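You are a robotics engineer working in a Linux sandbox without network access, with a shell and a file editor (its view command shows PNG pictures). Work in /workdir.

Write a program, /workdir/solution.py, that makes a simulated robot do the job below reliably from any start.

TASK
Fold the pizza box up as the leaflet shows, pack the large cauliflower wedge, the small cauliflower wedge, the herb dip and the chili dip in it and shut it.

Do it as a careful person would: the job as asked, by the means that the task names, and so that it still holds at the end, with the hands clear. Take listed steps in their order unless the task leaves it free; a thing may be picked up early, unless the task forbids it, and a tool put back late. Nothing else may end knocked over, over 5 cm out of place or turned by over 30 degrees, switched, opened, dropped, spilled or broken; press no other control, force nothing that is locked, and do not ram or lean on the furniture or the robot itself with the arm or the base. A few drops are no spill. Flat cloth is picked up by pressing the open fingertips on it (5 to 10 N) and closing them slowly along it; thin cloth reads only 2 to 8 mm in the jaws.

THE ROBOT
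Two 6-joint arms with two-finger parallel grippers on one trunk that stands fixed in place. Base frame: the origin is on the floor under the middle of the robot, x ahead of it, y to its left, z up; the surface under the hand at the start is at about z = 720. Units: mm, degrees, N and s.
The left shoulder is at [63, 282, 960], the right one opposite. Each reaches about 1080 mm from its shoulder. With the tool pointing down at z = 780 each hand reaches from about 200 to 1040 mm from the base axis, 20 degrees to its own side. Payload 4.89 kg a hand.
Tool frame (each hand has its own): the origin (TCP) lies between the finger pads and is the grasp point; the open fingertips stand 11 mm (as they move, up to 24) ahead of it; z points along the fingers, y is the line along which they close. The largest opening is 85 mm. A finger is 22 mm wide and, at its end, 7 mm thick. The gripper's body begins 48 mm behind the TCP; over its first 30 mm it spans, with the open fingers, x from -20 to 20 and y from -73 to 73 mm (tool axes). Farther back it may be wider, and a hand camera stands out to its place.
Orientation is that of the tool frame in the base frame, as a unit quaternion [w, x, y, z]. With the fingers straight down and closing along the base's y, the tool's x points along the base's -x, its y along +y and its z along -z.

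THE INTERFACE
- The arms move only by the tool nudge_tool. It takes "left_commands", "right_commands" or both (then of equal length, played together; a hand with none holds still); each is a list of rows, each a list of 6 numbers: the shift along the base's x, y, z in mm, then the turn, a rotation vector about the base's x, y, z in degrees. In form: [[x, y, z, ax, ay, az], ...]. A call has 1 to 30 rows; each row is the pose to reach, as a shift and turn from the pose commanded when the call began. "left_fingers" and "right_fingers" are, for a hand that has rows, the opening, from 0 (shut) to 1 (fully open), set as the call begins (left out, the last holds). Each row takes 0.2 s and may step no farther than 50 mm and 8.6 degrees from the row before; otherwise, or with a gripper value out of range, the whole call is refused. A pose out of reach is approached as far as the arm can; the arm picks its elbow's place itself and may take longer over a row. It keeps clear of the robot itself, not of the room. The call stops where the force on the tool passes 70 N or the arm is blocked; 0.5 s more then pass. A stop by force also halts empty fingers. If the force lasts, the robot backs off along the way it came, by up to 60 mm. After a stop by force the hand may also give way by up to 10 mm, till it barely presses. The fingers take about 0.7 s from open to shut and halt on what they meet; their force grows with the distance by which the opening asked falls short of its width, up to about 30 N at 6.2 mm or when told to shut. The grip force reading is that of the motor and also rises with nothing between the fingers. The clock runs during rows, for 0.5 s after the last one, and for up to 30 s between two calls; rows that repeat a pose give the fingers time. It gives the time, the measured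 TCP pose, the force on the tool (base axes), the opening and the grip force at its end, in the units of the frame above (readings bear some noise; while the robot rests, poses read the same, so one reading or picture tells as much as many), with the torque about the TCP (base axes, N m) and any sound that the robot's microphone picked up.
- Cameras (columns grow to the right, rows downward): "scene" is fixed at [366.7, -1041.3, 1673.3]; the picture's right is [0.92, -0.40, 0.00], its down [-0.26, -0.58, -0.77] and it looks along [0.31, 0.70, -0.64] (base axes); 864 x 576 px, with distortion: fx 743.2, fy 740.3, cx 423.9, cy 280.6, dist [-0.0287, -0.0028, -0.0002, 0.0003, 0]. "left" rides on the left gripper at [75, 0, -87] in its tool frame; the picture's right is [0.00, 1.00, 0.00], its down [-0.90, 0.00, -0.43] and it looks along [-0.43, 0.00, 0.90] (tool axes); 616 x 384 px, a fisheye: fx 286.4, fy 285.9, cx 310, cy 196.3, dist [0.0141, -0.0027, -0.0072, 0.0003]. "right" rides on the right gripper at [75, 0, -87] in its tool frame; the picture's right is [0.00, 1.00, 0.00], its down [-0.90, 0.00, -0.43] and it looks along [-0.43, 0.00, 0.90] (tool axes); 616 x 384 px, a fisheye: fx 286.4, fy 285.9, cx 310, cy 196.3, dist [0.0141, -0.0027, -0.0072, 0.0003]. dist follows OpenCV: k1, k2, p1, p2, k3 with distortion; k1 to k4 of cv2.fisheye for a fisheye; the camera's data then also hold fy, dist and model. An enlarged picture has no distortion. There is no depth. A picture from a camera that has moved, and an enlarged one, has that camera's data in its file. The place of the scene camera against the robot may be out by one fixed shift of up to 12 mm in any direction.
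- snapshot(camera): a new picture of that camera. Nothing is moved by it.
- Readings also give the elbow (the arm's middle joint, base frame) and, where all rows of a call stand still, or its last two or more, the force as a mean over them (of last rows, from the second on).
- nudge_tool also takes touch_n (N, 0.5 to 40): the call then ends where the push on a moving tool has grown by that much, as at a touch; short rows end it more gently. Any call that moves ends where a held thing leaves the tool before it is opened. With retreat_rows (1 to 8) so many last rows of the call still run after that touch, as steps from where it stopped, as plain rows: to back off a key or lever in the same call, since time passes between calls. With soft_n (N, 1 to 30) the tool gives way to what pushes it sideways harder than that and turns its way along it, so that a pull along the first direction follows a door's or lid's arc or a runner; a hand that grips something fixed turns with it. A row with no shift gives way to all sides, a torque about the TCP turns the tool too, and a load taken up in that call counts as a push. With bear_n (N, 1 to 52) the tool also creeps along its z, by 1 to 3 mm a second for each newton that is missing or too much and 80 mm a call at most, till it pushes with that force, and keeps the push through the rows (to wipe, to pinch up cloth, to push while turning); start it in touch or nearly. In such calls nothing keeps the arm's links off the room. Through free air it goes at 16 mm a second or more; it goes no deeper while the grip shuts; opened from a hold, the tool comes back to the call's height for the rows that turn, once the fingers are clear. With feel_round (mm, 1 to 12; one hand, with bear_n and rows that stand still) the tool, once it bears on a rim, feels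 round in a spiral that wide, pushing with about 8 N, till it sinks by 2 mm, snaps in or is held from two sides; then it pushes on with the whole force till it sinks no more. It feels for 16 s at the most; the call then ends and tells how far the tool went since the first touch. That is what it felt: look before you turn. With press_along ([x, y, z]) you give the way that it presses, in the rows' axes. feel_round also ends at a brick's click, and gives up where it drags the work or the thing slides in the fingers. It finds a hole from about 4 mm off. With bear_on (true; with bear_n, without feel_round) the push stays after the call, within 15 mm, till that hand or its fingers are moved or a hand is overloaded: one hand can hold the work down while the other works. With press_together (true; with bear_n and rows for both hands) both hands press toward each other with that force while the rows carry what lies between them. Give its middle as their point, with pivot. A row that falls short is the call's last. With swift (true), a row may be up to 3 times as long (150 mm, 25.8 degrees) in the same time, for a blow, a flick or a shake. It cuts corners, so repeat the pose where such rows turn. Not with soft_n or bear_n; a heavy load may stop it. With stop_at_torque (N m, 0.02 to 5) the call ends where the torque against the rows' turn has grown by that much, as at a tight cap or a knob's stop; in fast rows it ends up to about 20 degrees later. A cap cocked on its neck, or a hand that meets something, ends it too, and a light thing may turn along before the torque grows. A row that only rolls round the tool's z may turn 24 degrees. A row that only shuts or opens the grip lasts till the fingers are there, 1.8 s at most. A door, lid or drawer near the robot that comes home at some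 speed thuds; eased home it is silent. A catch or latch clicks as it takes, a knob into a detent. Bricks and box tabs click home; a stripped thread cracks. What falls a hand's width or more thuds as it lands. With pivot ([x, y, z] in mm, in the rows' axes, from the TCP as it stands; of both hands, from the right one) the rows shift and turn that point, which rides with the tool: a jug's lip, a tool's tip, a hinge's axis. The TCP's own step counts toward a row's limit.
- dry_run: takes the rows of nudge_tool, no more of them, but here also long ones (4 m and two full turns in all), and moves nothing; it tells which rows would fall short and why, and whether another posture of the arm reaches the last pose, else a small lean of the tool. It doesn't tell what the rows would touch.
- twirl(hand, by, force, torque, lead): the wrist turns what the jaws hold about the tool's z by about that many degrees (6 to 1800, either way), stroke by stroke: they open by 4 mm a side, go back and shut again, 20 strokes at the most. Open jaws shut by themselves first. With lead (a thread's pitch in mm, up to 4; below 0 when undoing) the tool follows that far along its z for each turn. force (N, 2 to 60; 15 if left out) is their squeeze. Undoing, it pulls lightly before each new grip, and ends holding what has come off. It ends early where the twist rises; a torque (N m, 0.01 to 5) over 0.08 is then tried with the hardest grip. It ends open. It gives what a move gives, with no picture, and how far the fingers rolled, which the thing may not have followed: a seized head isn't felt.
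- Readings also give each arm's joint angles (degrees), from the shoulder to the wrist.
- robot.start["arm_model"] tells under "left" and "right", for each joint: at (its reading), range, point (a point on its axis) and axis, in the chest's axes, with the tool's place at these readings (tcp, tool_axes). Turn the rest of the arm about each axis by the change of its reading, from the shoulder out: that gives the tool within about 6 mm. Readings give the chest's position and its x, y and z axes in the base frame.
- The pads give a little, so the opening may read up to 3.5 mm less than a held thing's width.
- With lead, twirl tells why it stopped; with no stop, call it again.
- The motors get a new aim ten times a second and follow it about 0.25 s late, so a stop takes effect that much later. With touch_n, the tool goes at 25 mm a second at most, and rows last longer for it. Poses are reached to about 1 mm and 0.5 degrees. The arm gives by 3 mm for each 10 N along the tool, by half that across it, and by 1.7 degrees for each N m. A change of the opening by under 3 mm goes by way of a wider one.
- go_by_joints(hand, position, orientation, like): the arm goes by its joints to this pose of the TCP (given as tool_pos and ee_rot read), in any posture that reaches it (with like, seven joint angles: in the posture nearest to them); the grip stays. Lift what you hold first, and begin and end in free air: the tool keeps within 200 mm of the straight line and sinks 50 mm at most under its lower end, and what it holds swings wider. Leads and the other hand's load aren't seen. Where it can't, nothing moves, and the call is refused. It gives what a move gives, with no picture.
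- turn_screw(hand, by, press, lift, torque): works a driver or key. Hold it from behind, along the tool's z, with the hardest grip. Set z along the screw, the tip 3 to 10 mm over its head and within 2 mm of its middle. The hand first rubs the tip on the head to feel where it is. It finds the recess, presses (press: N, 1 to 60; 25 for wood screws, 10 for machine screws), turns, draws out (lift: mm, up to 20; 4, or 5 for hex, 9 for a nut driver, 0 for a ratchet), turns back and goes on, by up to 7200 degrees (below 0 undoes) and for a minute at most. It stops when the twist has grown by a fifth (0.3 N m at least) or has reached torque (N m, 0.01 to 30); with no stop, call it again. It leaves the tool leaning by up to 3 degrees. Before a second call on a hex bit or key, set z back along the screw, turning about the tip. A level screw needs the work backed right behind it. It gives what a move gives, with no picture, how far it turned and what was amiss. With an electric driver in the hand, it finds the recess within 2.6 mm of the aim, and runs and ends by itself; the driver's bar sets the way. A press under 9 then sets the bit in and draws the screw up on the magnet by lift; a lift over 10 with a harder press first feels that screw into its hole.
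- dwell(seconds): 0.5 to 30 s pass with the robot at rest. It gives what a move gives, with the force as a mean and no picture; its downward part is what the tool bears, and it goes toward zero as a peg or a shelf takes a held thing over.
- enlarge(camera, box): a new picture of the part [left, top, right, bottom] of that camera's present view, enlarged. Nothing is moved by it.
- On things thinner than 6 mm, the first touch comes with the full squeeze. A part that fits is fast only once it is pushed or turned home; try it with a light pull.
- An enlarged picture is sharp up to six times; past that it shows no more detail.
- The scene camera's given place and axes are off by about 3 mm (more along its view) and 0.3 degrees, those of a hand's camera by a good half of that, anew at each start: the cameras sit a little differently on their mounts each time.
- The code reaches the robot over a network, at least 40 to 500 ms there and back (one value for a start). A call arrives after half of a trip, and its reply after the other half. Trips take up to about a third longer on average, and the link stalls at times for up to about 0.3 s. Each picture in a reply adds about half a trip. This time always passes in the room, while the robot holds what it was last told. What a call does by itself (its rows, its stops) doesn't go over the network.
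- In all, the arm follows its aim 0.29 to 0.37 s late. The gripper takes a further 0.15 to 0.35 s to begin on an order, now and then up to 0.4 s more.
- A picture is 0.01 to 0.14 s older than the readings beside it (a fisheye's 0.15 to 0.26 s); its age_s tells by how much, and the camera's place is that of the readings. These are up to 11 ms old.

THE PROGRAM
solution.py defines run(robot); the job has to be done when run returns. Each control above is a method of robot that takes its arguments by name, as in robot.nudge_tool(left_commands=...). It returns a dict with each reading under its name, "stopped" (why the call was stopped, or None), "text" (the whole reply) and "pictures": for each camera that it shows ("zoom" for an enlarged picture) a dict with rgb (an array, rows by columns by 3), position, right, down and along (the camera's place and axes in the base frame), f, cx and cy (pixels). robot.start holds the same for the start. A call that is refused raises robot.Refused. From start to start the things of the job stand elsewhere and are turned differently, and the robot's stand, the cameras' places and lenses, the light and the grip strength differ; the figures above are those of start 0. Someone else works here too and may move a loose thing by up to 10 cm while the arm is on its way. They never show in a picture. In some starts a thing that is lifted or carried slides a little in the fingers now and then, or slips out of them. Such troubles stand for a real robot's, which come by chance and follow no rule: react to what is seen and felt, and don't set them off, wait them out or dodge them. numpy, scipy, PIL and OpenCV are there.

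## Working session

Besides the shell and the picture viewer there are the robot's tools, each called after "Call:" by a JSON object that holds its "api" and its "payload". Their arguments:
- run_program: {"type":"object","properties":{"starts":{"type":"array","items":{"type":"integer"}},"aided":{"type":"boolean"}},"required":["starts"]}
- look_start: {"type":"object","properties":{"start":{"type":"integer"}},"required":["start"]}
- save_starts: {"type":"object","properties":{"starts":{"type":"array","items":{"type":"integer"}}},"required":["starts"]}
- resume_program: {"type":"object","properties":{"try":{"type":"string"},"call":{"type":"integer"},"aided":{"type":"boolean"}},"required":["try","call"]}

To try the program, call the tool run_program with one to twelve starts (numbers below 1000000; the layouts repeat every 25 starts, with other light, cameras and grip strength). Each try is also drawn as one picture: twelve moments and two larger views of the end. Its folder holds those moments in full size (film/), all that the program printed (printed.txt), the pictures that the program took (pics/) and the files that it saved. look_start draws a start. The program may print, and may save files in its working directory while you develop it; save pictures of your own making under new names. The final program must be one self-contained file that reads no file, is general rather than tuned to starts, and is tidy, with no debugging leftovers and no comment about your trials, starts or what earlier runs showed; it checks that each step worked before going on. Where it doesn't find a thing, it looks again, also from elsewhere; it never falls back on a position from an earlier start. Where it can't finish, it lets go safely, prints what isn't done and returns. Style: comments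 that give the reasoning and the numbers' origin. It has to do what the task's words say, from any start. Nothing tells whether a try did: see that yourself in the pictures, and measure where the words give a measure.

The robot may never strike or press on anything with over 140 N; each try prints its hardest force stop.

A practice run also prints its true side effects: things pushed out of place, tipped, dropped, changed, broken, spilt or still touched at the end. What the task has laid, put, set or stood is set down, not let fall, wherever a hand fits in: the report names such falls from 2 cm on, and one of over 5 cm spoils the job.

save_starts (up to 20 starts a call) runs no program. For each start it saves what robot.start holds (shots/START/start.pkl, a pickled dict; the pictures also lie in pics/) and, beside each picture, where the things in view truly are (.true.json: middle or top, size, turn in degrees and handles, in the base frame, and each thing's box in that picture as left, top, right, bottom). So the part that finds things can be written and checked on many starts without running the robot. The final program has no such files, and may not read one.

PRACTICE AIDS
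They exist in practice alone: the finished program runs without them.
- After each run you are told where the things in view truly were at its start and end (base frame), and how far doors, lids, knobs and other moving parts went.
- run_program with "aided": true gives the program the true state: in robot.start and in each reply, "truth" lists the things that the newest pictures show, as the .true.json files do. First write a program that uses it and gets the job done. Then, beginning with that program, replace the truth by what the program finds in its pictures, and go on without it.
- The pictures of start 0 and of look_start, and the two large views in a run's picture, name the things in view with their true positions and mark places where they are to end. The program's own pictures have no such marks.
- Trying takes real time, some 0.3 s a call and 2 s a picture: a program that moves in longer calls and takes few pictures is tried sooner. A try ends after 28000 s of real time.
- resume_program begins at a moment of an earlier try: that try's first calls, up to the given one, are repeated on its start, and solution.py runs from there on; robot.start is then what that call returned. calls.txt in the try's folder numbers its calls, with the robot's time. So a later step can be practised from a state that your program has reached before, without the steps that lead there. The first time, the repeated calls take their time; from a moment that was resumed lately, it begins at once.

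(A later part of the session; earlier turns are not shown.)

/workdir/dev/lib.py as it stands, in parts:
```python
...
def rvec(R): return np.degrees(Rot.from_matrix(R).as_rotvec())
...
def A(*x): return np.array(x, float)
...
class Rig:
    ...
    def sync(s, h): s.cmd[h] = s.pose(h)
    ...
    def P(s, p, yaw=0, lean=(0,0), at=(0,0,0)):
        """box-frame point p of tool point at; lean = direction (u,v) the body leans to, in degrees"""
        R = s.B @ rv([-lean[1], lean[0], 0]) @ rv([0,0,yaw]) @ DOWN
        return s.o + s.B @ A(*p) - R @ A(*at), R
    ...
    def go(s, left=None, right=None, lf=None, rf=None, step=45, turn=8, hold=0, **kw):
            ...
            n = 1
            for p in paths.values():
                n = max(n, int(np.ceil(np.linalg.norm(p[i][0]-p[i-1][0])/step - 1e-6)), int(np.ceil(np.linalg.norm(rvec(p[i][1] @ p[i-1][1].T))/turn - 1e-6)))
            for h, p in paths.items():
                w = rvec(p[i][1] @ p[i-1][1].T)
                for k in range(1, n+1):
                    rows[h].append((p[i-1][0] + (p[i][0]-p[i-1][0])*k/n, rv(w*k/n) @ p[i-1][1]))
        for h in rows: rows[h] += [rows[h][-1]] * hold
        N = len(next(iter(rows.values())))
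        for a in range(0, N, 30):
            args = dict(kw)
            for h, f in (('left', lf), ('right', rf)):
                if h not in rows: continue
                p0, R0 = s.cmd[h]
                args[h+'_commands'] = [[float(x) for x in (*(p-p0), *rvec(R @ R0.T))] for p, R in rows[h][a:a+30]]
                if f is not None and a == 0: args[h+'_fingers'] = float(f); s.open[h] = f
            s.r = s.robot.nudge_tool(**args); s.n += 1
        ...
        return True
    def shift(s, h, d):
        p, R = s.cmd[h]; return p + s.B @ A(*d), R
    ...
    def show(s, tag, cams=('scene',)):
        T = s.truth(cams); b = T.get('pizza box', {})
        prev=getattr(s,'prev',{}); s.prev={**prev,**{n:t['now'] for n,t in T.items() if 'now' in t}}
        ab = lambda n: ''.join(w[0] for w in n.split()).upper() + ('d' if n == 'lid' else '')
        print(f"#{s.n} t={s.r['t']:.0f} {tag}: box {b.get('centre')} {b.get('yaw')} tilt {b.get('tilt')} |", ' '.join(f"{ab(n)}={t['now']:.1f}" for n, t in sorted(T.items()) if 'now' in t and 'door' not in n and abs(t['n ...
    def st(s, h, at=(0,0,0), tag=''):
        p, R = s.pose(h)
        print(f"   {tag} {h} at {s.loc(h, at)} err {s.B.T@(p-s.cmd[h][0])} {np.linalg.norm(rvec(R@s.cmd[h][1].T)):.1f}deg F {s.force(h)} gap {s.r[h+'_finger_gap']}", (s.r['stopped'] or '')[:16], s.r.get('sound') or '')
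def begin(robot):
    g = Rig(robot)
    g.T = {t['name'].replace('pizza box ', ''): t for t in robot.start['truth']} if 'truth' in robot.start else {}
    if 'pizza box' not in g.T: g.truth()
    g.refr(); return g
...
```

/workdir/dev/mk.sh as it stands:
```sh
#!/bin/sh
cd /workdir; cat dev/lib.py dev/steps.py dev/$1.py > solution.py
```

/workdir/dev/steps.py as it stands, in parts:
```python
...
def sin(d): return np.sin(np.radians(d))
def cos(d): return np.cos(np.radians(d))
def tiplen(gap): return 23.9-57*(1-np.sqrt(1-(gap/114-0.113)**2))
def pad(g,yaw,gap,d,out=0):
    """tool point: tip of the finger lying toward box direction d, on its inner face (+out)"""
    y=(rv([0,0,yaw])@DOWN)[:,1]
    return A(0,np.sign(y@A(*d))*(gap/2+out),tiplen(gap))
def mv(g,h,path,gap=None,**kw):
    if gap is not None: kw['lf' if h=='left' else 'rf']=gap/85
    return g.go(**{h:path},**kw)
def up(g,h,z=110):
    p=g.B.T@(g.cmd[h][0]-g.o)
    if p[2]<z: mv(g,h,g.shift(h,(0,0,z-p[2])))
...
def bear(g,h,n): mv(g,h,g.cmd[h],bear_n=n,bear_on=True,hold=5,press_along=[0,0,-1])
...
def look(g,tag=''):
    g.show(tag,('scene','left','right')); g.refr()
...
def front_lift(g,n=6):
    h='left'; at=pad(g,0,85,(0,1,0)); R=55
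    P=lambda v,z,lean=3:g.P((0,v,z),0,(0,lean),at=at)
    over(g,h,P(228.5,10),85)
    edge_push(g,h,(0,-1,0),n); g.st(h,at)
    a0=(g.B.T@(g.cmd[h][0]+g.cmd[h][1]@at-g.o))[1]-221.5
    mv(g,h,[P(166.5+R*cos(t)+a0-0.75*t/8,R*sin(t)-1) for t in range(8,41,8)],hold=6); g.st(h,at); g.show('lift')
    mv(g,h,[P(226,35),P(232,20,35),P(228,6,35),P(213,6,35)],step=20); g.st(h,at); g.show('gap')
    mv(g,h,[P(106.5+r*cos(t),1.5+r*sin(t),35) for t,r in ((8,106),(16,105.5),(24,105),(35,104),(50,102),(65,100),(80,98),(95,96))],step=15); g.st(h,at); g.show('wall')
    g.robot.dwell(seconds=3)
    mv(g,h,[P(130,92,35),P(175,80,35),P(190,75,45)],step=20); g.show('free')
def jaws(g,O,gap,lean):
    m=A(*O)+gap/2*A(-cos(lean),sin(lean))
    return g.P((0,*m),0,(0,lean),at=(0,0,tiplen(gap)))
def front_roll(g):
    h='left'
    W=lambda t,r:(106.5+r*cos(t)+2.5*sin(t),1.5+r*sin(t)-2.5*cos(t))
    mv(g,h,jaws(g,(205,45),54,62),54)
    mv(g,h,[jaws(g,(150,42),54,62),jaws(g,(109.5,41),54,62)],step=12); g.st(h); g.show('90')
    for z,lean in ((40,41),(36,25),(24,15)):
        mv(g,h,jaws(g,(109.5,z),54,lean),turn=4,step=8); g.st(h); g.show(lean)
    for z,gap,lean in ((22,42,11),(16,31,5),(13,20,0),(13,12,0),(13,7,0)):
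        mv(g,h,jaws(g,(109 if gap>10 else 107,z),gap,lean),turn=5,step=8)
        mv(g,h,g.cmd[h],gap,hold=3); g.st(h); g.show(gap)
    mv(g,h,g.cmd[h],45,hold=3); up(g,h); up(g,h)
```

Call:
{"api": "resume_program", "payload": {"try": "016_start4", "call": 16, "aided": true}}

```text
start 4: the program ran to its end; ended at 269 s after 121 calls; force stops 0; side effects: pizza box is still touched; pizza box inner is still touched; picture: runs/025_start4/film.png
truly, at the start (base frame, mm): pizza box middle [739.0, -22.0, 721.0], turned -175.0 degrees; large cauliflower wedge middle [879.0, 301.0, 734.0], turned 70.0 degrees; pizza box inside top [739.0, -24.0, 723.0], turned -175.0 degrees; small cauliflower wedge middle [797.0, 332.0, 734.0], turned -110.0 degrees; herb dip middle [955.0, 231.0, 734.0], turned 70.0 degrees; chili dip middle [983.0, 309.0, 734.0], turned 70.0 degrees; door lever middle [489.0, 672.0, 1021.0], turned to -0.0 degrees (shut 0.0, open 40.0); pizza box right back ear middle [622.0, -166.0, 721.0], turned to 0.0 degrees (shut 90.0, open 0.0); pizza box right side middle [610.0, -34.0, 721.0], turned to 0.0 degrees (shut 90.0, open 0.0); pizza box right lid wing middle [645.0, -299.0, 721.0], turned to 0.0 degrees (shut 90.0, open 0.0); pizza box back wall middle [751.0, -156.0, 721.0], turned to -0.0 degrees (shut 90.0, open 0.0); pizza box inner wall middle [721.0, 172.0, 721.0], turned to 0.0 degrees (shut 90.0, open 0.0); pizza box right front ear middle [598.0, 98.0, 721.0], turned to -0.0 degrees (shut 90.0, open 0.0); pizza box lid middle [763.0, -285.0, 721.0], turned to 0.0 degrees (shut 90.0, open 0.0); pizza box wall top middle [724.0, 142.0, 721.0], turned to -0.0 degrees (shut 90.0, open 0.0); pizza box front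 wall middle [726.0, 111.0, 721.0], turned to -0.0 degrees (shut 90.0, open 0.0)
truly, at the end (base frame, mm): pizza box middle [727.0, -56.0, 721.0], turned -178.0 degrees; large cauliflower wedge middle [879.0, 301.0, 734.0], turned 70.0 degrees; pizza box inside top [727.0, -58.0, 723.0], turned -178.0 degrees; small cauliflower wedge middle [797.0, 332.0, 734.0], turned -110.0 degrees; herb dip middle [955.0, 231.0, 734.0], turned 70.0 degrees; chili dip middle [983.0, 309.0, 734.0], turned 70.0 degrees; pizza box inner wall middle [722.0, 73.0, 799.0], turned to 48.9 degrees (shut 90.0, open 0.0); pizza box front wall middle [722.0, 66.0, 745.0], turned to 56.8 degrees (shut 90.0, open 0.0); pizza box back wall middle [732.0, -190.0, 722.0], turned to 0.2 degrees (shut 90.0, open 0.0); pizza box right back ear middle [656.0, -163.0, 752.0], turned to 87.8 degrees (shut 90.0, open 0.0); pizza box left back ear middle [806.0, -159.0, 752.0], turned to 85.0 degrees (shut 90.0, open 0.0); pizza box left front ear middle [797.0, 51.0, 752.0], turned to 87.4 degrees (shut 90.0, open 0.0); pizza box right front ear middle [648.0, 47.0, 752.0], turned to 84.4 degrees (shut 90.0, open 0.0); pizza box right side middle [623.0, -60.0, 749.0], turned to 84.5 degrees (shut 90.0, open 0.0); pizza box left side middle [831.0, -52.0, 749.0], turned to 84.6 degrees (shut 90.0, open 0.0); pizza box lid middle [737.0, -319.0, 722.0], turned to -0.2 degrees (shut 90.0, open 0.0)
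truly, parts that move: door lever turns from 0 (shut) to 40 (open) degrees: -0 at the start, -0 to -0 on the way, -0 at the end; pizza box right back ear turns from 90 (shut) to 0 (open) degrees: 0 at the start, -20.7 to 149.1 on the way, 87.8 at the end; pizza box right side turns from 90 (shut) to 0 (open) degrees: 0 at the start, 0 to 143.8 on the way, 84.5 at the end; pizza box right lid wing turns from 90 (shut) to 0 (open) degrees: 0 at the start, 0 to 0.1 on the way, 0.1 at the end; pizza box back wall turns from 90 (shut) to 0 (open) degrees: -0 at the start, -0 to 0.2 on the way, 0.2 at the end; pizza box inner wall turns from 90 (shut) to 0 (open) degrees: 0 at the start, 0 to 93.7 on the way, 48.9 at the end; pizza box right front ear turns from 90 (shut) to 0 (open) degrees: -0 at the start, -20.8 to 146.4 on the way, 84.4 at the end; pizza box lid turns from 90 (shut) to 0 (open) degrees: 0 at the start, -0.2 to 0 on the way, -0.2 at the end
.1 220.8  -0.2] err [-0.1  2.9  0.4] 0.2deg F [-0.3  8.3  1.9] gap 85.5  
    left at [  1.3 205.5  37.5] err [1.3 4.2 2.8] 0.5deg F [-0.5 13.   6.9] gap 85.5  
#75 t=205 lift: box [725.0, -56.0, 721.0] -178.0 tilt 0 | IW=26.4 WT=16.4
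    left at [ -0.5 213.3   4.7] err [-0.5  0.4 -1.2] 0.2deg F [ 0.6  1.  -0.3] gap 85.3  
#77 t=208 gap: box [725.0, -56.0, 721.0] -178.0 tilt 0 | IW=9.4 WT=3.3
    left at [ 0.8 98.3 97.7] err [0.7 0.2 0.5] 0.1deg F [-0.3  1.2  0.7] gap 85.3  
#79 t=212 wall: box [726.0, -56.0, 721.0] -178.0 tilt 0 | FW=83.1 IW=18.0 LFE=88.6 RFE=88.6 WT=10.8
#81 t=218 free: box [726.0, -56.0, 721.0] -178.0 tilt 0 | FW=44.6 IW=10.9 LFE=87.4 RFE=86.3 WT=4.4
#84 t=218 : box [726.0, -56.0, 721.0] -178.0 tilt 0 | 
    left at [  0.2 117.2  76.9] err [0.2 2.6 2.6] 0.3deg F [1.2 7.  7.4] gap 56.3  
#87 t=224 90: box [726.0, -56.0, 721.0] -178.0 tilt 0 | FW=82.3 IW=1.6 LFE=88.5 RFE=88.4
    left at [  0.7 103.   74.9] err [0.7 0.8 2. ] 0.6deg F [-2.2  2.4  6.4] gap 56.9  
#89 t=227 41: box [726.0, -56.0, 721.0] -178.0 tilt 0 | FW=85.7 IW=13.6
    left at [ 1.1 92.8 69.2] err [ 1.1 -0.7  3.6] 0.7deg F [-0.6 -0.5  7.3] gap 57.2  
#91 t=229 25: box [726.0, -56.0, 721.0] -178.0 tilt 0 | FW=88.0 IW=23.8
    left at [ 1.5 89.4 55.9] err [1.5 0.8 5.5] 0.3deg F [0.5 2.8 9.3] gap 59.0  
#93 t=231 15: box [726.0, -56.0, 721.0] -178.0 tilt 0 | FW=84.2 IW=47.7
STOP stopped in row 1 (left hand): the held thing left the tool; the commanded pose is now the measured one
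    left at [ 0.4 94.1 50. ] err [0.3 2.9 1. ] 0.6deg F [-0.3  6.6  4. ] gap 53.6  
#96 t=235 42: box [726.0, -56.0, 721.0] -178.0 tilt 0 | FW=77.9 IW=48.4 LFE=87.8 RFE=87.7
    left at [ 0.7 97.  47.1] err [0.7 1.5 6.7] 0.6deg F [-3.9  3.4 14.2] gap 53.2  
#99 t=239 31: box [726.0, -56.0, 721.0] -178.0 tilt 0 | FW=76.2 IW=52.5
    left at [  0.7 101.2  42.9] err [0.7 2.2 6.1] 0.5deg F [-6.   3.7 11.4] gap 54.5  
#102 t=242 20: box [726.0, -56.0, 721.0] -178.0 tilt 0 | FW=71.8 IW=59.9 RFE=86.7
    left at [  1.2 105.6  40.8] err [1.2 2.6 3.9] 0.5deg F [-2.5  3.5 10.1] gap 54.5  
#105 t=249 12: box [726.0, -56.0, 721.0] -178.0 tilt 0 | FW=67.4 IW=65.6
    left at [  1.  106.4  40.4] err [1.  2.9 3.6] 0.4deg F [-0.6  3.3  9. ] gap 54.6  
#108 t=257 7: box [726.0, -56.0, 721.0] -178.0 tilt 0 | FW=66.6 IW=66.2
STOP stopped in row 2 (left hand): the held thing left the tool; the commanded pose is now the measured one
#114 t=268 end: box [727.0, -56.0, 721.0] -178.0 tilt 0 | FW=56.8 IW=48.9 RFE=84.4
done
```

```bash
cd /workdir; cut -c1-130 runs/025*/printed.txt | head -32
```

```text
#3 t=21 : box [723.0, -55.0, 721.0] -178.0 tilt 0 | 
    right at [-64.1 -54.7  26.8] err [0.3 0.4 3.2] 0.8deg F [-6.6  0.   9.6] gap 85.6  
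#8 t=35 held: box [726.0, -55.0, 721.0] -177.0 tilt 0 | RBE=-20.7 RFE=-20.8 RS=143.8
#10 t=44 free: box [726.0, -55.0, 721.0] -177.0 tilt 0 | RBE=-7.4 RFE=-7.5 RS=84.6
    right at [158.9 -56.2  -0. ] err [ 4.  -1.2  0.6] 0.4deg F [12.2 -0.3  0.5] gap 85.3  
    right at [141.7 -57.   38.3] err [ 3.3 -1.9  3.6] 0.7deg F [10.5 -1.2  3.2] gap 85.3  
#18 t=57 lift: box [724.0, -55.0, 721.0] -178.0 tilt 0 | LS=44.4
#20 t=60 gap: box [724.0, -55.0, 721.0] -178.0 tilt 0 | LS=19.4
    right at [ 68.5 -56.   28.4] err [ 4.1 -1.   4.6] 1.0deg F [11.4  0.9  6.3] gap 85.7  
#22 t=64 held: box [724.0, -55.0, 721.0] -178.0 tilt 0 | LBE=-21.4 LFE=-21.5 LS=144.0
#24 t=72 free: box [724.0, -55.0, 721.0] -178.0 tilt 0 | LBE=-7.8 LFE=-7.8 LS=84.5
#27 t=72 far: box [724.0, -55.0, 721.0] -178.0 tilt 0 | 
    right at [-68.7 -80.   32.3] err [-0.3 -0.5 -1.2] 0.1deg F [-0.  -0.8 -0.8] gap 0.2  
#31 t=85 e: box [724.0, -55.0, 721.0] -178.0 tilt 0 | RBE=149.1 RS=81.0
    right at [ 68.1 -79.6  33.7] err [-0.4 -0.1  0.2] 0.3deg F [-0.8 -0.2 -0.8] gap 0.2  
#37 t=109 e: box [725.0, -55.0, 721.0] -178.0 tilt 0 | LBE=144.6 LS=79.0 RBE=88.0 RS=84.8
#42 t=123 ear: box [724.0, -55.0, 721.0] -178.0 tilt 0 | LBE=85.1 LS=84.7
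STOP stopped in row 1 (left hand): the held thing left the tool; the commanded pose is now the measured one
#53 t=139 : box [724.0, -55.0, 721.0] -178.0 tilt 0 | 
    left at [-67.2  79.   33. ] err [ 1.2 -0.5 -0.5] 0.4deg F [0.6 1.2 1. ] gap 0.0  
#56 t=153 e: box [725.0, -55.0, 721.0] -178.0 tilt 0 | RFE=146.4 RS=81.3
    left at [69.3 77.8 32.8] err [ 0.8 -1.7 -0.7] 0.2deg F [-0.3  0.8 -0.2] gap 0.0  
#62 t=178 e: box [725.0, -55.0, 721.0] -178.0 tilt 0 | LFE=148.4 LS=79.9 RFE=86.3 RS=85.1
#67 t=191 ear: box [725.0, -55.0, 721.0] -178.0 tilt 0 | LFE=87.4 LS=85.0
    left at [  1.1 220.8  -0.2] err [-0.1  2.9  0.4] 0.2deg F [-0.3  8.3  1.9] gap 85.5  
    left at [  1.3 205.5  37.5] err [1.3 4.2 2.8] 0.5deg F [-0.5 13.   6.9] gap 85.5  
#75 t=205 lift: box [725.0, -56.0, 721.0] -178.0 tilt 0 | IW=26.4 WT=16.4
    left at [ -0.5 213.3   4.7] err [-0.5  0.4 -1.2] 0.2deg F [ 0.6  1.  -0.3] gap 85.3  
#77 t=208 gap: box [725.0, -56.0, 721.0] -178.0 tilt 0 | IW=9.4 WT=3.3
    left at [ 0.8 98.3 97.7] err [0.7 0.2 0.5] 0.1deg F [-0.3  1.2  0.7] gap 85.3  
#79 t=212 wall: box [726.0, -56.0, 721.0] -178.0 tilt 0 | FW=83.1 IW=18.0 LFE=88.6 RFE=88.6 WT=10.8
#81 t=218 free: box [726.0, -56.0, 721.0] -178.0 tilt 0 | FW=44.6 IW=10.9 LFE=87.4 RFE=86.3 WT=4.4
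```

```bash
cd /workdir; python3 - <<'E'
s=open('dev/steps.py').read()
a=s.index("    mv(g,h,jaws(g,(205,45)"); b=s.index("    for z,lean in ((40")
s=s[:a]+'''    I=lambda t,lean:jaws(g,A(106.5+95*cos(t),1.5+95*sin(t))+54*A(cos(lean),-sin(lean)),54,lean)
    mv(g,h,I(42,48),54,hold=2)
    mv(g,h,[I(55,53),I(70,59),I(85,62),I(97,62),jaws(g,(109.5,41),54,60)],step=12); g.st(h); g.show('90')
'''+s[b:]
s=s.replace("P(175,80,35),P(190,75,45)]","P(175,80,35),P(220,60,45),P(240,40,48)]")
open('dev/steps.py','w').write(s)
E
cat > dev/e2.py <<'E'
def run(robot):
    g = begin(robot); look(g)
    bear(g,'right',40)
    mv(g,'left',g.shift('left',(0,50,-30)))
    front_roll(g); look(g,'end')
    print('done')
E
dev/mk.sh e2; sed -n 95,102p runs/025*/calls.txt
```

```text
95 202.4 s nudge_tool
96 205.4 s nudge_tool
97 205.6 s snapshot
98 208.3 s nudge_tool
99 208.5 s snapshot
100 212.1 s nudge_tool
101 212.2 s snapshot
102 216.1 s dwell
```

Call:
{"api": "resume_program", "payload": {"try": "025_start4", "call": 100, "aided": true}}

```text
start 4: the program ran to its end; ended at 274 s after 35 calls; force stops 0; side effects: pizza box is still touched; pizza box inner is still touched; picture: runs/026_start4/film.png
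truly, at the start (base frame, mm): pizza box middle [739.0, -22.0, 721.0], turned -175.0 degrees; large cauliflower wedge middle [879.0, 301.0, 734.0], turned 70.0 degrees; pizza box inside top [739.0, -24.0, 723.0], turned -175.0 degrees; small cauliflower wedge middle [797.0, 332.0, 734.0], turned -110.0 degrees; herb dip middle [955.0, 231.0, 734.0], turned 70.0 degrees; chili dip middle [983.0, 309.0, 734.0], turned 70.0 degrees; door lever middle [489.0, 672.0, 1021.0], turned to -0.0 degrees (shut 0.0, open 40.0); pizza box right back ear middle [622.0, -166.0, 721.0], turned to 0.0 degrees (shut 90.0, open 0.0); pizza box right side middle [610.0, -34.0, 721.0], turned to 0.0 degrees (shut 90.0, open 0.0); pizza box right lid wing middle [645.0, -299.0, 721.0], turned to 0.0 degrees (shut 90.0, open 0.0); pizza box back wall middle [751.0, -156.0, 721.0], turned to -0.0 degrees (shut 90.0, open 0.0); pizza box inner wall middle [721.0, 172.0, 721.0], turned to 0.0 degrees (shut 90.0, open 0.0); pizza box right front ear middle [598.0, 98.0, 721.0], turned to -0.0 degrees (shut 90.0, open 0.0); pizza box lid middle [763.0, -285.0, 721.0], turned to 0.0 degrees (shut 90.0, open 0.0); pizza box wall top middle [724.0, 142.0, 721.0], turned to -0.0 degrees (shut 90.0, open 0.0); pizza box front wall middle [726.0, 111.0, 721.0], turned to -0.0 degrees (shut 90.0, open 0.0)
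truly, at the end (base frame, mm): pizza box middle [726.0, -56.0, 721.0], turned -178.0 degrees; large cauliflower wedge middle [879.0, 301.0, 734.0], turned 70.0 degrees; pizza box inside top [726.0, -58.0, 723.0], turned -178.0 degrees; small cauliflower wedge middle [797.0, 332.0, 734.0], turned -110.0 degrees; herb dip middle [955.0, 231.0, 734.0], turned 70.0 degrees; chili dip middle [983.0, 309.0, 734.0], turned 70.0 degrees; pizza box inner wall middle [721.0, 72.0, 799.0], turned to 52.5 degrees (shut 90.0, open 0.0); pizza box front wall middle [722.0, 65.0, 745.0], turned to 57.9 degrees (shut 90.0, open 0.0); pizza box back wall middle [732.0, -190.0, 721.0], turned to 0.2 degrees (shut 90.0, open 0.0); pizza box right back ear middle [656.0, -163.0, 752.0], turned to 87.8 degrees (shut 90.0, open 0.0); pizza box left back ear middle [806.0, -159.0, 751.0], turned to 85.0 degrees (shut 90.0, open 0.0); pizza box left front ear middle [797.0, 51.0, 752.0], turned to 87.4 degrees (shut 90.0, open 0.0); pizza box right front ear middle [647.0, 46.0, 752.0], turned to 86.3 degrees (shut 90.0, open 0.0); pizza box right side middle [622.0, -60.0, 749.0], turned to 84.2 degrees (shut 90.0, open 0.0); pizza box left side middle [830.0, -52.0, 749.0], turned to 84.7 degrees (shut 90.0, open 0.0); pizza box lid middle [737.0, -319.0, 722.0], turned to -0.2 degrees (shut 90.0, open 0.0)
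truly, parts that move: door lever turns from 0 (shut) to 40 (open) degrees: -0 at the start, -0 to -0 on the way, -0 at the end; pizza box right back ear turns from 90 (shut) to 0 (open) degrees: 0 at the start, -20.7 to 149.1 on the way, 87.8 at the end; pizza box right side turns from 90 (shut) to 0 (open) degrees: 0 at the start, 0 to 143.8 on the way, 84.2 at the end; pizza box right lid wing turns from 90 (shut) to 0 (open) degrees: 0 at the start, 0 to 0.1 on the way, 0.1 at the end; pizza box back wall turns from 90 (shut) to 0 (open) degrees: -0 at the start, -0 to 0.2 on the way, 0.2 at the end; pizza box inner wall turns from 90 (shut) to 0 (open) degrees: 0 at the start, 0 to 84.4 on the way, 52.5 at the end; pizza box right front ear turns from 90 (shut) to 0 (open) degrees: -0 at the start, -20.8 to 146.4 on the way, 86.3 at the end; pizza box lid turns from 90 (shut) to 0 (open) degrees: 0 at the start, -0.2 to 0 on the way, -0.2 at the end
#3 t=212 : box [726.0, -56.0, 721.0] -178.0 tilt 0 | FW=83.1 IW=17.8 LBE=85.0 LFE=88.6 LS=84.9 RBE=87.9 RFE=88.6 RS=84.7 WT=10.6
    left at [ -0.9 114.9  76.4] err [-0.9  1.5  2. ] 0.4deg F [0.6 5.6 5.9] gap 57.6  
#8 t=222 90: box [726.0, -56.0, 721.0] -178.0 tilt 0 | FW=85.3 IW=1.0 WT=-6.7
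    left at [ -0.7 102.6  74.5] err [-0.7  0.3  1.6] 0.6deg F [-2.   1.5  6.6] gap 57.2  
#10 t=224 41: box [726.0, -56.0, 721.0] -178.0 tilt 0 | FW=86.3 IW=13.9 WT=3.8
    left at [ 0.1 93.2 68.5] err [ 0.1 -0.4  2.9] 0.8deg F [-0.7 -1.5  6.3] gap 57.5  
#12 t=226 25: box [726.0, -56.0, 721.0] -178.0 tilt 0 | FW=88.1 IW=24.7 WT=12.3
    left at [ 0.2 89.3 54.9] err [0.2 0.7 4.5] 0.5deg F [-0.8  2.6 10.2] gap 59.3  
#14 t=228 15: box [726.0, -56.0, 721.0] -178.0 tilt 0 | FW=83.7 IW=50.6 RFE=88.6 WT=15.1
    left at [ 0.4 93.3 50.2] err [0.4 0.8 2.6] 0.2deg F [0.8 5.4 7.5] gap 55.4  
#17 t=232 42: box [726.0, -56.0, 721.0] -178.0 tilt 0 | FW=78.0 IW=60.0 LFE=87.8 RFE=87.7 WT=6.4
    left at [ 0.3 95.9 45.9] err [0.3 0.4 5.5] 0.4deg F [-1.8  3.2 11.2] gap 56.5  
#20 t=240 31: box [726.0, -56.0, 721.0] -178.0 tilt 0 | FW=76.2 IW=67.5 WT=7.7
    left at [  0.6 100.   40.8] err [0.6 1.  4. ] 0.6deg F [-1.   2.6  8.4] gap 57.1  
#23 t=248 20: box [726.0, -56.0, 721.0] -178.0 tilt 0 | FW=72.0 IW=79.5 RFE=86.8
    left at [  0.5 103.9  38.8] err [0.5 0.9 1.9] 0.5deg F [1.6 3.2 6.9] gap 57.1  
#26 t=256 12: box [726.0, -56.0, 721.0] -178.0 tilt 0 | FW=67.9 IW=84.1
    left at [  0.5 103.9  38.7] err [0.5 0.4 1.9] 0.5deg F [1.3 3.2 6.6] gap 57.1  
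#29 t=263 7: box [726.0, -56.0, 721.0] -178.0 tilt 0 | 
STOP stopped in row 2 (left hand): the held thing left the tool; the commanded pose is now the measured one
#35 t=273 end: box [726.0, -56.0, 721.0] -178.0 tilt 0 | FW=57.9 IW=52.5 WT=3.3
done
```

```bash
cd /workdir; cat > dev/e2.py <<'E'
def run(robot):
    g = begin(robot); look(g)
    bear(g,'right',40)
    at=pad(g,0,85,(0,1,0))
    P=lambda v,z,lean=3:g.P((0,v,z),0,(0,lean),at=at)
    mv(g,'left',[P(130,92,35),P(175,80,35),P(230,65,45),P(250,45,48)],step=20); g.show('free')
    front_roll(g); look(g,'end')
    print('done')
E
sed -i 's/P(220,60,45),P(240,40,48)/P(230,65,45),P(250,45,48)/' dev/steps.py; dev/mk.sh e2
```

```text
(no output)
```

Call:
{"api": "resume_program", "payload": {"try": "025_start4", "call": 100, "aided": true}}

```text
start 4: the program ran to its end; ended at 253 s after 35 calls; force stops 0; side effects: pizza box is still touched; picture: runs/027_start4/film.png
truly, at the start (base frame, mm): pizza box middle [739.0, -22.0, 721.0], turned -175.0 degrees; large cauliflower wedge middle [879.0, 301.0, 734.0], turned 70.0 degrees; pizza box inside top [739.0, -24.0, 723.0], turned -175.0 degrees; small cauliflower wedge middle [797.0, 332.0, 734.0], turned -110.0 degrees; herb dip middle [955.0, 231.0, 734.0], turned 70.0 degrees; chili dip middle [983.0, 309.0, 734.0], turned 70.0 degrees; door lever middle [489.0, 672.0, 1021.0], turned to -0.0 degrees (shut 0.0, open 40.0); pizza box right back ear middle [622.0, -166.0, 721.0], turned to 0.0 degrees (shut 90.0, open 0.0); pizza box right side middle [610.0, -34.0, 721.0], turned to 0.0 degrees (shut 90.0, open 0.0); pizza box right lid wing middle [645.0, -299.0, 721.0], turned to 0.0 degrees (shut 90.0, open 0.0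); pizza box back wall middle [751.0, -156.0, 721.0], turned to -0.0 degrees (shut 90.0, open 0.0); pizza box inner wall middle [721.0, 172.0, 721.0], turned to 0.0 degrees (shut 90.0, open 0.0); pizza box right front ear middle [598.0, 98.0, 721.0], turned to -0.0 degrees (shut 90.0, open 0.0); pizza box lid middle [763.0, -285.0, 721.0], turned to 0.0 degrees (shut 90.0, open 0.0); pizza box wall top middle [724.0, 142.0, 721.0], turned to -0.0 degrees (shut 90.0, open 0.0); pizza box front wall middle [726.0, 111.0, 721.0], turned to -0.0 degrees (shut 90.0, open 0.0)
truly, at the end (base frame, mm): pizza box middle [726.0, -56.0, 721.0], turned -178.0 degrees; large cauliflower wedge middle [879.0, 301.0, 734.0], turned 70.0 degrees; pizza box inside top [726.0, -57.0, 723.0], turned -178.0 degrees; small cauliflower wedge middle [797.0, 332.0, 734.0], turned -110.0 degrees; herb dip middle [955.0, 231.0, 734.0], turned 70.0 degrees; chili dip middle [983.0, 309.0, 734.0], turned 70.0 degrees; pizza box inner wall middle [721.0, 62.0, 784.0], turned to 71.3 degrees (shut 90.0, open 0.0); pizza box wall top middle [721.0, 85.0, 768.0], turned to 30.0 degrees (shut 90.0, open 0.0); pizza box front wall middle [721.0, 68.0, 743.0], turned to 51.8 degrees (shut 90.0, open 0.0); pizza box back wall middle [732.0, -190.0, 721.0], turned to 0.2 degrees (shut 90.0, open 0.0); pizza box right back ear middle [656.0, -163.0, 751.0], turned to 87.9 degrees (shut 90.0, open 0.0); pizza box left back ear middle [805.0, -158.0, 751.0], turned to 85.0 degrees (shut 90.0, open 0.0); pizza box right front ear middle [647.0, 46.0, 751.0], turned to 86.3 degrees (shut 90.0, open 0.0); pizza box left front ear middle [797.0, 52.0, 751.0], turned to 87.4 degrees (shut 90.0, open 0.0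); pizza box right side middle [622.0, -60.0, 749.0], turned to 85.1 degrees (shut 90.0, open 0.0); pizza box left side middle [830.0, -52.0, 749.0], turned to 85.0 degrees (shut 90.0, open 0.0)
truly, parts that move: door lever turns from 0 (shut) to 40 (open) degrees: -0 at the start, -0 to -0 on the way, -0 at the end; pizza box right back ear turns from 90 (shut) to 0 (open) degrees: 0 at the start, 0 to 87.9 on the way, 87.9 at the end; pizza box right side turns from 90 (shut) to 0 (open) degrees: 0 at the start, 0 to 87.7 on the way, 85.1 at the end; pizza box right lid wing turns from 90 (shut) to 0 (open) degrees: 0 at the start, 0 to 0 on the way, 0 at the end; pizza box back wall turns from 90 (shut) to 0 (open) degrees: -0 at the start, -0 to 0.2 on the way, 0.2 at the end; pizza box inner wall turns from 90 (shut) to 0 (open) degrees: 0 at the start, 0 to 122 on the way, 71.3 at the end; pizza box right front ear turns from 90 (shut) to 0 (open) degrees: -0 at the start, -0 to 98.6 on the way, 86.3 at the end; pizza box lid turns from 90 (shut) to 0 (open) degrees: 0 at the start, -0.2 to 0 on the way, -0.2 at the end
#3 t=212 : box [726.0, -56.0, 721.0] -178.0 tilt 0 | FW=83.1 IW=17.8 LBE=85.0 LFE=88.6 LS=84.9 RBE=87.9 RFE=88.6 RS=84.7 WT=10.6
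#6 t=218 free: box [726.0, -56.0, 721.0] -178.0 tilt 0 | FW=43.9 IW=10.9 LFE=87.4 RFE=86.3 WT=4.4
    left at [ -1.8 113.2  73.8] err [-1.8 -0.1 -0.6] 0.7deg F [0.5 1.1 2.2] gap 54.9  
#9 t=223 90: box [726.0, -56.0, 721.0] -178.0 tilt 0 | FW=90.1 IW=32.1 LFE=90.0 RFE=90.1 WT=12.0
    left at [ -0.3 103.4  73.5] err [-0.3  1.1  0.6] 0.8deg F [-1.9  3.1  2.9] gap 55.2  
#11 t=225 41: box [726.0, -56.0, 721.0] -178.0 tilt 0 | FW=91.1 IW=45.4 LFE=99.2 RFE=98.5 WT=21.8
    left at [ 0.3 94.2 66.8] err [0.3 0.7 1.2] 0.8deg F [-0.5  1.3  4. ] gap 55.4  
#13 t=227 25: box [726.0, -56.0, 721.0] -178.0 tilt 0 | IW=50.4 WT=41.1
    left at [-0.3 88.9 51.6] err [-0.3  0.3  1.2] 0.7deg F [-0.1  0.1  2.8] gap 55.8  
#15 t=230 15: box [726.0, -56.0, 721.0] -178.0 tilt 0 | IW=68.6 LFE=93.9 RFE=94.0 WT=48.4
    left at [-1.1 91.7 47.4] err [-1.1 -0.9 -0.2] 0.3deg F [ 0.1 -0.2  4. ] gap 43.5  
#18 t=233 42: box [726.0, -56.0, 721.0] -178.0 tilt 0 | FW=87.7 IW=83.3 LFE=89.3 RFE=89.3
STOP stopped in row 2 (left hand): the held thing left the tool; the commanded pose is now the measured one
    left at [-0.7 95.3 46.3] err [ 0.   3.1 -0.4] 0.3deg F [-0.2  2.5  2.7] gap 33.9  
#21 t=237 31: box [726.0, -56.0, 721.0] -178.0 tilt 0 | FW=88.6 IW=99.4 WT=43.9
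STOP stopped in row 2 (left hand): the held thing left the tool; the commanded pose is now the measured one
    left at [-0.1 98.1 42.6] err [-0.6  2.7  0.1] 0.8deg F [0.  4.1 1.3] gap 23.0  
#24 t=241 20: box [726.0, -56.0, 721.0] -178.0 tilt 0 | FW=89.5 IW=112.7 LS=86.7 RS=86.7 WT=46.9
STOP stopped in row 2 (left hand): the held thing left the tool; the commanded pose is now the measured one
    left at [ -0.4 101.4  40.2] err [-0.4  0.9 -0.5] 0.1deg F [ 0.4 -0.6 -0.1] gap 14.8  
#27 t=244 12: box [726.0, -56.0, 721.0] -178.0 tilt 0 | FW=90.4 IW=122.0 LS=87.5 RS=87.5 WT=49.4
STOP stopped in row 1 (left hand): the held thing left the tool; the commanded pose is now the measured one
    left at [ -0.3 103.4  39.1] err [-0.1  1.4 -0.3] 0.2deg F [ 0.9  1.4 -0.8] gap 10.1  
#30 t=248 7: box [726.0, -56.0, 721.0] -178.0 tilt 0 | IW=120.8 WT=57.2
#35 t=252 end: box [726.0, -56.0, 721.0] -178.0 tilt 0 | FW=51.8 IW=71.3 LFE=87.4 LS=85.0 RFE=86.3 RS=85.1 WT=30.0
done
```

```bash
cd /workdir; python3 - <<'E'
s=open('dev/lib.py').read()
a=s.index("        N = len(next(iter"); b=s.index("    def shift")
s=s[:a]+'''        N = len(next(iter(rows.values()))); a = 0; tries = 0
        while a < N:
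            args = dict(kw)
            for h, f in (('left', lf), ('right', rf)):
                if h not in rows: continue
                p0, R0 = s.cmd[h]
                args[h+'_commands'] = [[float(x) for x in (*(p-p0), *rvec(R @ R0.T))] for p, R in rows[h][a:a+30]]
                if f is not None and a == 0: args[h+'_fingers'] = float(f); s.open[h] = f
            s.r = s.robot.nudge_tool(**args); s.n += 1
            if s.r.get('sound'): print('   SOUND', s.r['sound'])
            for h in rows:
                if s.r['stopped'] or 'bear_n' in kw or 'soft_n' in kw: s.sync(h)
                else: s.cmd[h] = rows[h][a:a+30][-1]
            if s.r['stopped']:
                if 'left the tool' in s.r['stopped'] and not s.carry and tries < 3:
                    tries += 1
                    k = min(range(a, min(N, a+30)), key=lambda i: sum(np.linalg.norm(rows[h][i][0]-s.cmd[h][0]) + 3*np.linalg.norm(rvec(rows[h][i][1]@s.cmd[h][1].T)) for h in rows))
                    a = k; continue
                if 'touch_n' not in kw: print('STOP', s.r['stopped'])
                return False
            a += 30
        return True
'''+s[b:]
s=s.replace("s.n = 0","s.n = 0; s.carry = False")
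open('dev/lib.py','w').write(s)
s=open('dev/steps.py').read()
a=s.index("    g.robot.dwell(seconds=3)"); b=s.index("def jaws")
s=s[:a]+'''    front_top(g)
def front_top(g):
    h='left'; at=pad(g,0,85,(0,1,0))
    P=lambda v,z,lean=3:g.P((0,v,z),0,(0,lean),at=at)
    mv(g,h,[P(104,78,35)],step=10)
    for ts in ((110,125,140),(155,170),(180,188)):
        mv(g,h,[P(106.5+19*cos(t)+1.5*sin(t),57+19*sin(t)-1.5*cos(t),35-(t-100)*0.33) for t in ts],step=5); g.st(h,at); g.show('top')
    g.robot.dwell(seconds=5)
    mv(g,h,[P(92,75,10),P(120,95,25),P(175,85,40),P(230,65,45),P(250,45,48)],step=20); g.show('free')
'''+s[b:]
a=s.index("    for z,gap,lean in ((22")
s=s[:a]+'''    for z,gap,lean in ((22,42,11),(18,31,5),(18,20,0),(18,12,0),(18,0,0)):
        mv(g,h,jaws(g,(109 if gap>10 else 103.3,z),gap,lean),turn=5,step=8)
        mv(g,h,g.cmd[h],gap,hold=3); g.st(h); g.show(gap)
    mv(g,h,g.shift(h,(0,0,-10)),step=3); g.st(h); g.show('down')
    mv(g,h,g.cmd[h],45,hold=3); up(g,h); up(g,h)
'''
open('dev/steps.py','w').write(s)
E
cat > dev/e2.py <<'E'
def run(robot):
    g = begin(robot); look(g)
    bear(g,'right',40)
    front_top(g)
    front_roll(g); look(g,'end')
    print('done')
E
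dev/mk.sh e2
```

```text
(no output)
```

Call:
{"api": "resume_program", "payload": {"try": "025_start4", "call": 100, "aided": true}}

```text
start 4: the program ran to its end; ended at 268 s after 46 calls; force stops 0; side effects: pizza box is still touched; picture: runs/028_start4/film.png
truly, at the start (base frame, mm): pizza box middle [739.0, -22.0, 721.0], turned -175.0 degrees; large cauliflower wedge middle [879.0, 301.0, 734.0], turned 70.0 degrees; pizza box inside top [739.0, -24.0, 723.0], turned -175.0 degrees; small cauliflower wedge middle [797.0, 332.0, 734.0], turned -110.0 degrees; herb dip middle [955.0, 231.0, 734.0], turned 70.0 degrees; chili dip middle [983.0, 309.0, 734.0], turned 70.0 degrees; door lever middle [489.0, 672.0, 1021.0], turned to -0.0 degrees (shut 0.0, open 40.0); pizza box right back ear middle [622.0, -166.0, 721.0], turned to 0.0 degrees (shut 90.0, open 0.0); pizza box right side middle [610.0, -34.0, 721.0], turned to 0.0 degrees (shut 90.0, open 0.0); pizza box right lid wing middle [645.0, -299.0, 721.0], turned to 0.0 degrees (shut 90.0, open 0.0); pizza box back wall middle [751.0, -156.0, 721.0], turned to -0.0 degrees (shut 90.0, open 0.0); pizza box inner wall middle [721.0, 172.0, 721.0], turned to 0.0 degrees (shut 90.0, open 0.0); pizza box right front ear middle [598.0, 98.0, 721.0], turned to -0.0 degrees (shut 90.0, open 0.0); pizza box lid middle [763.0, -285.0, 721.0], turned to 0.0 degrees (shut 90.0, open 0.0); pizza box wall top middle [724.0, 142.0, 721.0], turned to -0.0 degrees (shut 90.0, open 0.0); pizza box front wall middle [726.0, 111.0, 721.0], turned to -0.0 degrees (shut 90.0, open 0.0)
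truly, at the end (base frame, mm): pizza box middle [726.0, -56.0, 721.0], turned -178.0 degrees; large cauliflower wedge middle [879.0, 301.0, 734.0], turned 70.0 degrees; pizza box inside top [726.0, -57.0, 723.0], turned -178.0 degrees; small cauliflower wedge middle [797.0, 332.0, 734.0], turned -110.0 degrees; herb dip middle [955.0, 231.0, 734.0], turned 70.0 degrees; chili dip middle [983.0, 309.0, 734.0], turned 70.0 degrees; pizza box inner wall middle [722.0, 59.0, 782.0], turned to 67.9 degrees (shut 90.0, open 0.0); pizza box wall top middle [721.0, 84.0, 769.0], turned to 36.8 degrees (shut 90.0, open 0.0); pizza box front wall middle [721.0, 67.0, 744.0], turned to 52.9 degrees (shut 90.0, open 0.0); pizza box back wall middle [732.0, -190.0, 722.0], turned to 0.2 degrees (shut 90.0, open 0.0); pizza box right back ear middle [656.0, -163.0, 751.0], turned to 87.8 degrees (shut 90.0, open 0.0); pizza box left back ear middle [805.0, -158.0, 751.0], turned to 85.0 degrees (shut 90.0, open 0.0); pizza box left front ear middle [797.0, 52.0, 751.0], turned to 87.4 degrees (shut 90.0, open 0.0); pizza box right front ear middle [647.0, 46.0, 751.0], turned to 86.3 degrees (shut 90.0, open 0.0); pizza box right side middle [623.0, -60.0, 749.0], turned to 85.1 degrees (shut 90.0, open 0.0); pizza box left side middle [830.0, -52.0, 749.0], turned to 85.0 degrees (shut 90.0, open 0.0)
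truly, parts that move: door lever turns from 0 (shut) to 40 (open) degrees: -0 at the start, -0 to -0 on the way, -0 at the end; pizza box right back ear turns from 90 (shut) to 0 (open) degrees: 0 at the start, 0 to 87.9 on the way, 87.8 at the end; pizza box right side turns from 90 (shut) to 0 (open) degrees: 0 at the start, 0 to 88.1 on the way, 85.1 at the end; pizza box right lid wing turns from 90 (shut) to 0 (open) degrees: 0 at the start, 0 to 0 on the way, 0 at the end; pizza box back wall turns from 90 (shut) to 0 (open) degrees: -0 at the start, -0 to 0.2 on the way, 0.2 at the end; pizza box inner wall turns from 90 (shut) to 0 (open) degrees: 0 at the start, 0 to 115.3 on the way, 67.9 at the end; pizza box right front ear turns from 90 (shut) to 0 (open) degrees: -0 at the start, -0 to 111.6 on the way, 86.3 at the end; pizza box lid turns from 90 (shut) to 0 (open) degrees: 0 at the start, -0.2 to 0 on the way, -0.2 at the end
88.6 RS=84.7 WT=10.6
    left at [-0.4 95.6 72.6] err [-0.4  2.6  2.1] 0.3deg F [0.6 6.6 5.7] gap 85.4  
#7 t=219 top: box [726.0, -56.0, 721.0] -178.0 tilt 0 | FW=91.8 IW=19.0 LFE=108.3 RFE=107.4 WT=15.4
    left at [-0.  89.7 65. ] err [-0.1  1.5  2.9] 0.6deg F [1.8 4.8 9.5] gap 85.9  
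#9 t=221 top: box [726.0, -56.0, 721.0] -178.0 tilt 0 | IW=21.8 LFE=112.7 RFE=111.6 WT=45.2
    left at [ 0.  88.8 59.2] err [0.1 1.2 2.9] 0.7deg F [1.9 3.9 8.8] gap 86.1  
#11 t=222 top: box [726.0, -56.0, 721.0] -178.0 tilt 0 | IW=20.9 WT=63.8
#13 t=232 free: box [726.0, -56.0, 721.0] -178.0 tilt 0 | FW=52.4 IW=11.0 LFE=87.4 RFE=86.3 WT=36.3
    left at [ -1.1 114.7  73.9] err [-1.1  1.3 -0.5] 0.5deg F [0.5 3.  1.7] gap 54.7  
#16 t=237 90: box [726.0, -56.0, 721.0] -178.0 tilt 0 | FW=84.8 LFE=88.8 RFE=88.8 WT=38.4
    left at [ -1.3 103.   72.6] err [-1.3  0.7 -0.3] 0.5deg F [1.4 1.1 1.2] gap 54.7  
#18 t=239 41: box [726.0, -56.0, 721.0] -178.0 tilt 0 | FW=89.9 IW=15.4 LFE=93.4 RFE=93.7 WT=51.0
    left at [-0.4 93.7 66. ] err [-0.4  0.2  0.4] 0.5deg F [-0.3  2.6  4.1] gap 54.7  
#20 t=241 25: box [726.0, -56.0, 721.0] -178.0 tilt 0 | FW=90.9 IW=24.2 LFE=97.8 RFE=97.8 RS=84.9 WT=65.0
    left at [-0.6 89.  52.3] err [-0.6  0.4  1.9] 0.8deg F [-0.2  0.5  5.7] gap 56.5  
#22 t=243 15: box [726.0, -56.0, 721.0] -178.0 tilt 0 | IW=56.8 LFE=94.7 LS=85.6 RFE=94.7 RS=85.6 WT=59.9
    left at [-0.7 92.7 47.5] err [-0.7  0.1 -0.1] 0.4deg F [-1.  -0.1  3.3] gap 42.4  
#25 t=246 42: box [726.0, -56.0, 721.0] -178.0 tilt 0 | FW=87.4 IW=67.9 LFE=89.3 LS=86.4 RFE=89.3 RS=86.4 WT=64.9
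    left at [-1.2 95.2 42.9] err [-1.2 -0.4  0.5] 0.8deg F [ 0.2 -3.4  0.2] gap 31.5  
#28 t=250 31: box [726.0, -56.0, 721.0] -178.0 tilt 0 | FW=88.2 IW=84.6
    left at [-0.  99.6 39.8] err [-0.   0.6 -2. ] 0.3deg F [ 0.4 -4.3 -1.2] gap 21.3  
#32 t=254 20: box [726.0, -56.0, 721.0] -178.0 tilt 0 | FW=89.1 IW=101.9 WT=63.7
    left at [  0.3 103.5  39.2] err [ 0.3  0.5 -2.7] 0.2deg F [-0.6 -3.7 -0.6] gap 13.1  
#35 t=258 12: box [726.0, -56.0, 721.0] -178.0 tilt 0 | FW=89.9 IW=111.9 WT=64.8
    left at [  0.2 103.8  39.1] err [ 0.2  0.5 -2.4] 0.1deg F [ 1.2 -3.9 -0.7] gap 9.3  
#38 t=261 0: box [726.0, -56.0, 721.0] -178.0 tilt 0 | IW=115.2
    left at [  0.2 103.8  39.1] err [0.2 0.5 7.6] 0.2deg F [-3.6  0.9 19. ] gap 9.3  
#40 t=263 down: box [726.0, -56.0, 721.0] -178.0 tilt 0 | 
#45 t=267 end: box [726.0, -56.0, 721.0] -178.0 tilt 0 | FW=52.9 IW=67.9 LFE=87.4 LS=85.0 RFE=86.3 RS=85.1 WT=36.8
done
```

```bash
cd /workdir
python3 - <<'E'
s=open('dev/steps.py').read()
a=s.index("    front_top(g)\ndef front_top")
s=s[:a]+'''    front_top(g)
def front_top(g):
    h='left'; at=pad(g,0,85,(0,1,0))
    P=lambda v,z,lean=3:g.P((0,v,z),0,(0,lean),at=at)
    mv(g,h,[P(130,92,35),P(175,85,35),P(215,90,35)],step=25)
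    at=(-11,0,tiplen(55))
    P=lambda v,z,lean=0:g.P((0,v,z),-90,(0,lean),at=at)
    mv(g,h,[P(215,100,35),P(190,55,35)],55); g.show('free')
    mv(g,h,[P(106.5+76*cos(t),1.5+76*sin(t),35-(t-40)*0.3) for t in (40,55,70,82,92)],step=12); g.st(h,at); g.show('up')
    W=lambda t,c,lean:P(c+19*cos(t)+1.5*sin(t),57+19*sin(t)-1.5*cos(t),lean)
    mv(g,h,[W(115,106.5,14),W(135,106.5,8),W(152,106.5,2)],step=5); g.st(h,at); g.show('top')
    mv(g,h,[W(152,111,0)],step=3); g.st(h,at); g.show('back')
    mv(g,h,[W(168,111,0),W(185,111,0)],step=4); g.st(h,at); g.show('flat')
    bear(g,h,35); g.st(h,at); g.show('bear')
    mv(g,h,g.shift(h,(0,-2.5,0)),bear_n=35,bear_on=True,press_along=[0,0,-1],hold=15); g.st(h,at); g.show('in')
def front_roll(g):
    h='right'; at=(-11,0,tiplen(55))
    P=lambda v,z:g.P((0,v,z),90,(0,-35),at=at)
    bear(g,'left',18)
    mv(g,h,g.shift(h,(0,0,20)))
    mv(g,h,[P(0,90),P(73,85)],55); g.st(h,at); g.show('over')
    mv(g,h,[P(73,71),P(74,57),P(79,44),P(80,35),P(86,24)],step=8); g.st(h,at); g.st('left'); g.show('70')
    for v,z in ((92,19.5),(96,17.5),(99,17),(101,17)):
        mv(g,h,P(v,z),step=3); g.st(h,at); g.show(v)
    bear(g,'left',35); g.show('press')
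    mv(g,h,[P(70,25),P(50,90)]); g.show('off')
    mv(g,'left',g.shift('left',(0,0,50)),step=10)
'''
open('dev/steps.py','w').write(s)
E
dev/mk.sh e2
```

```text
(no output)
```

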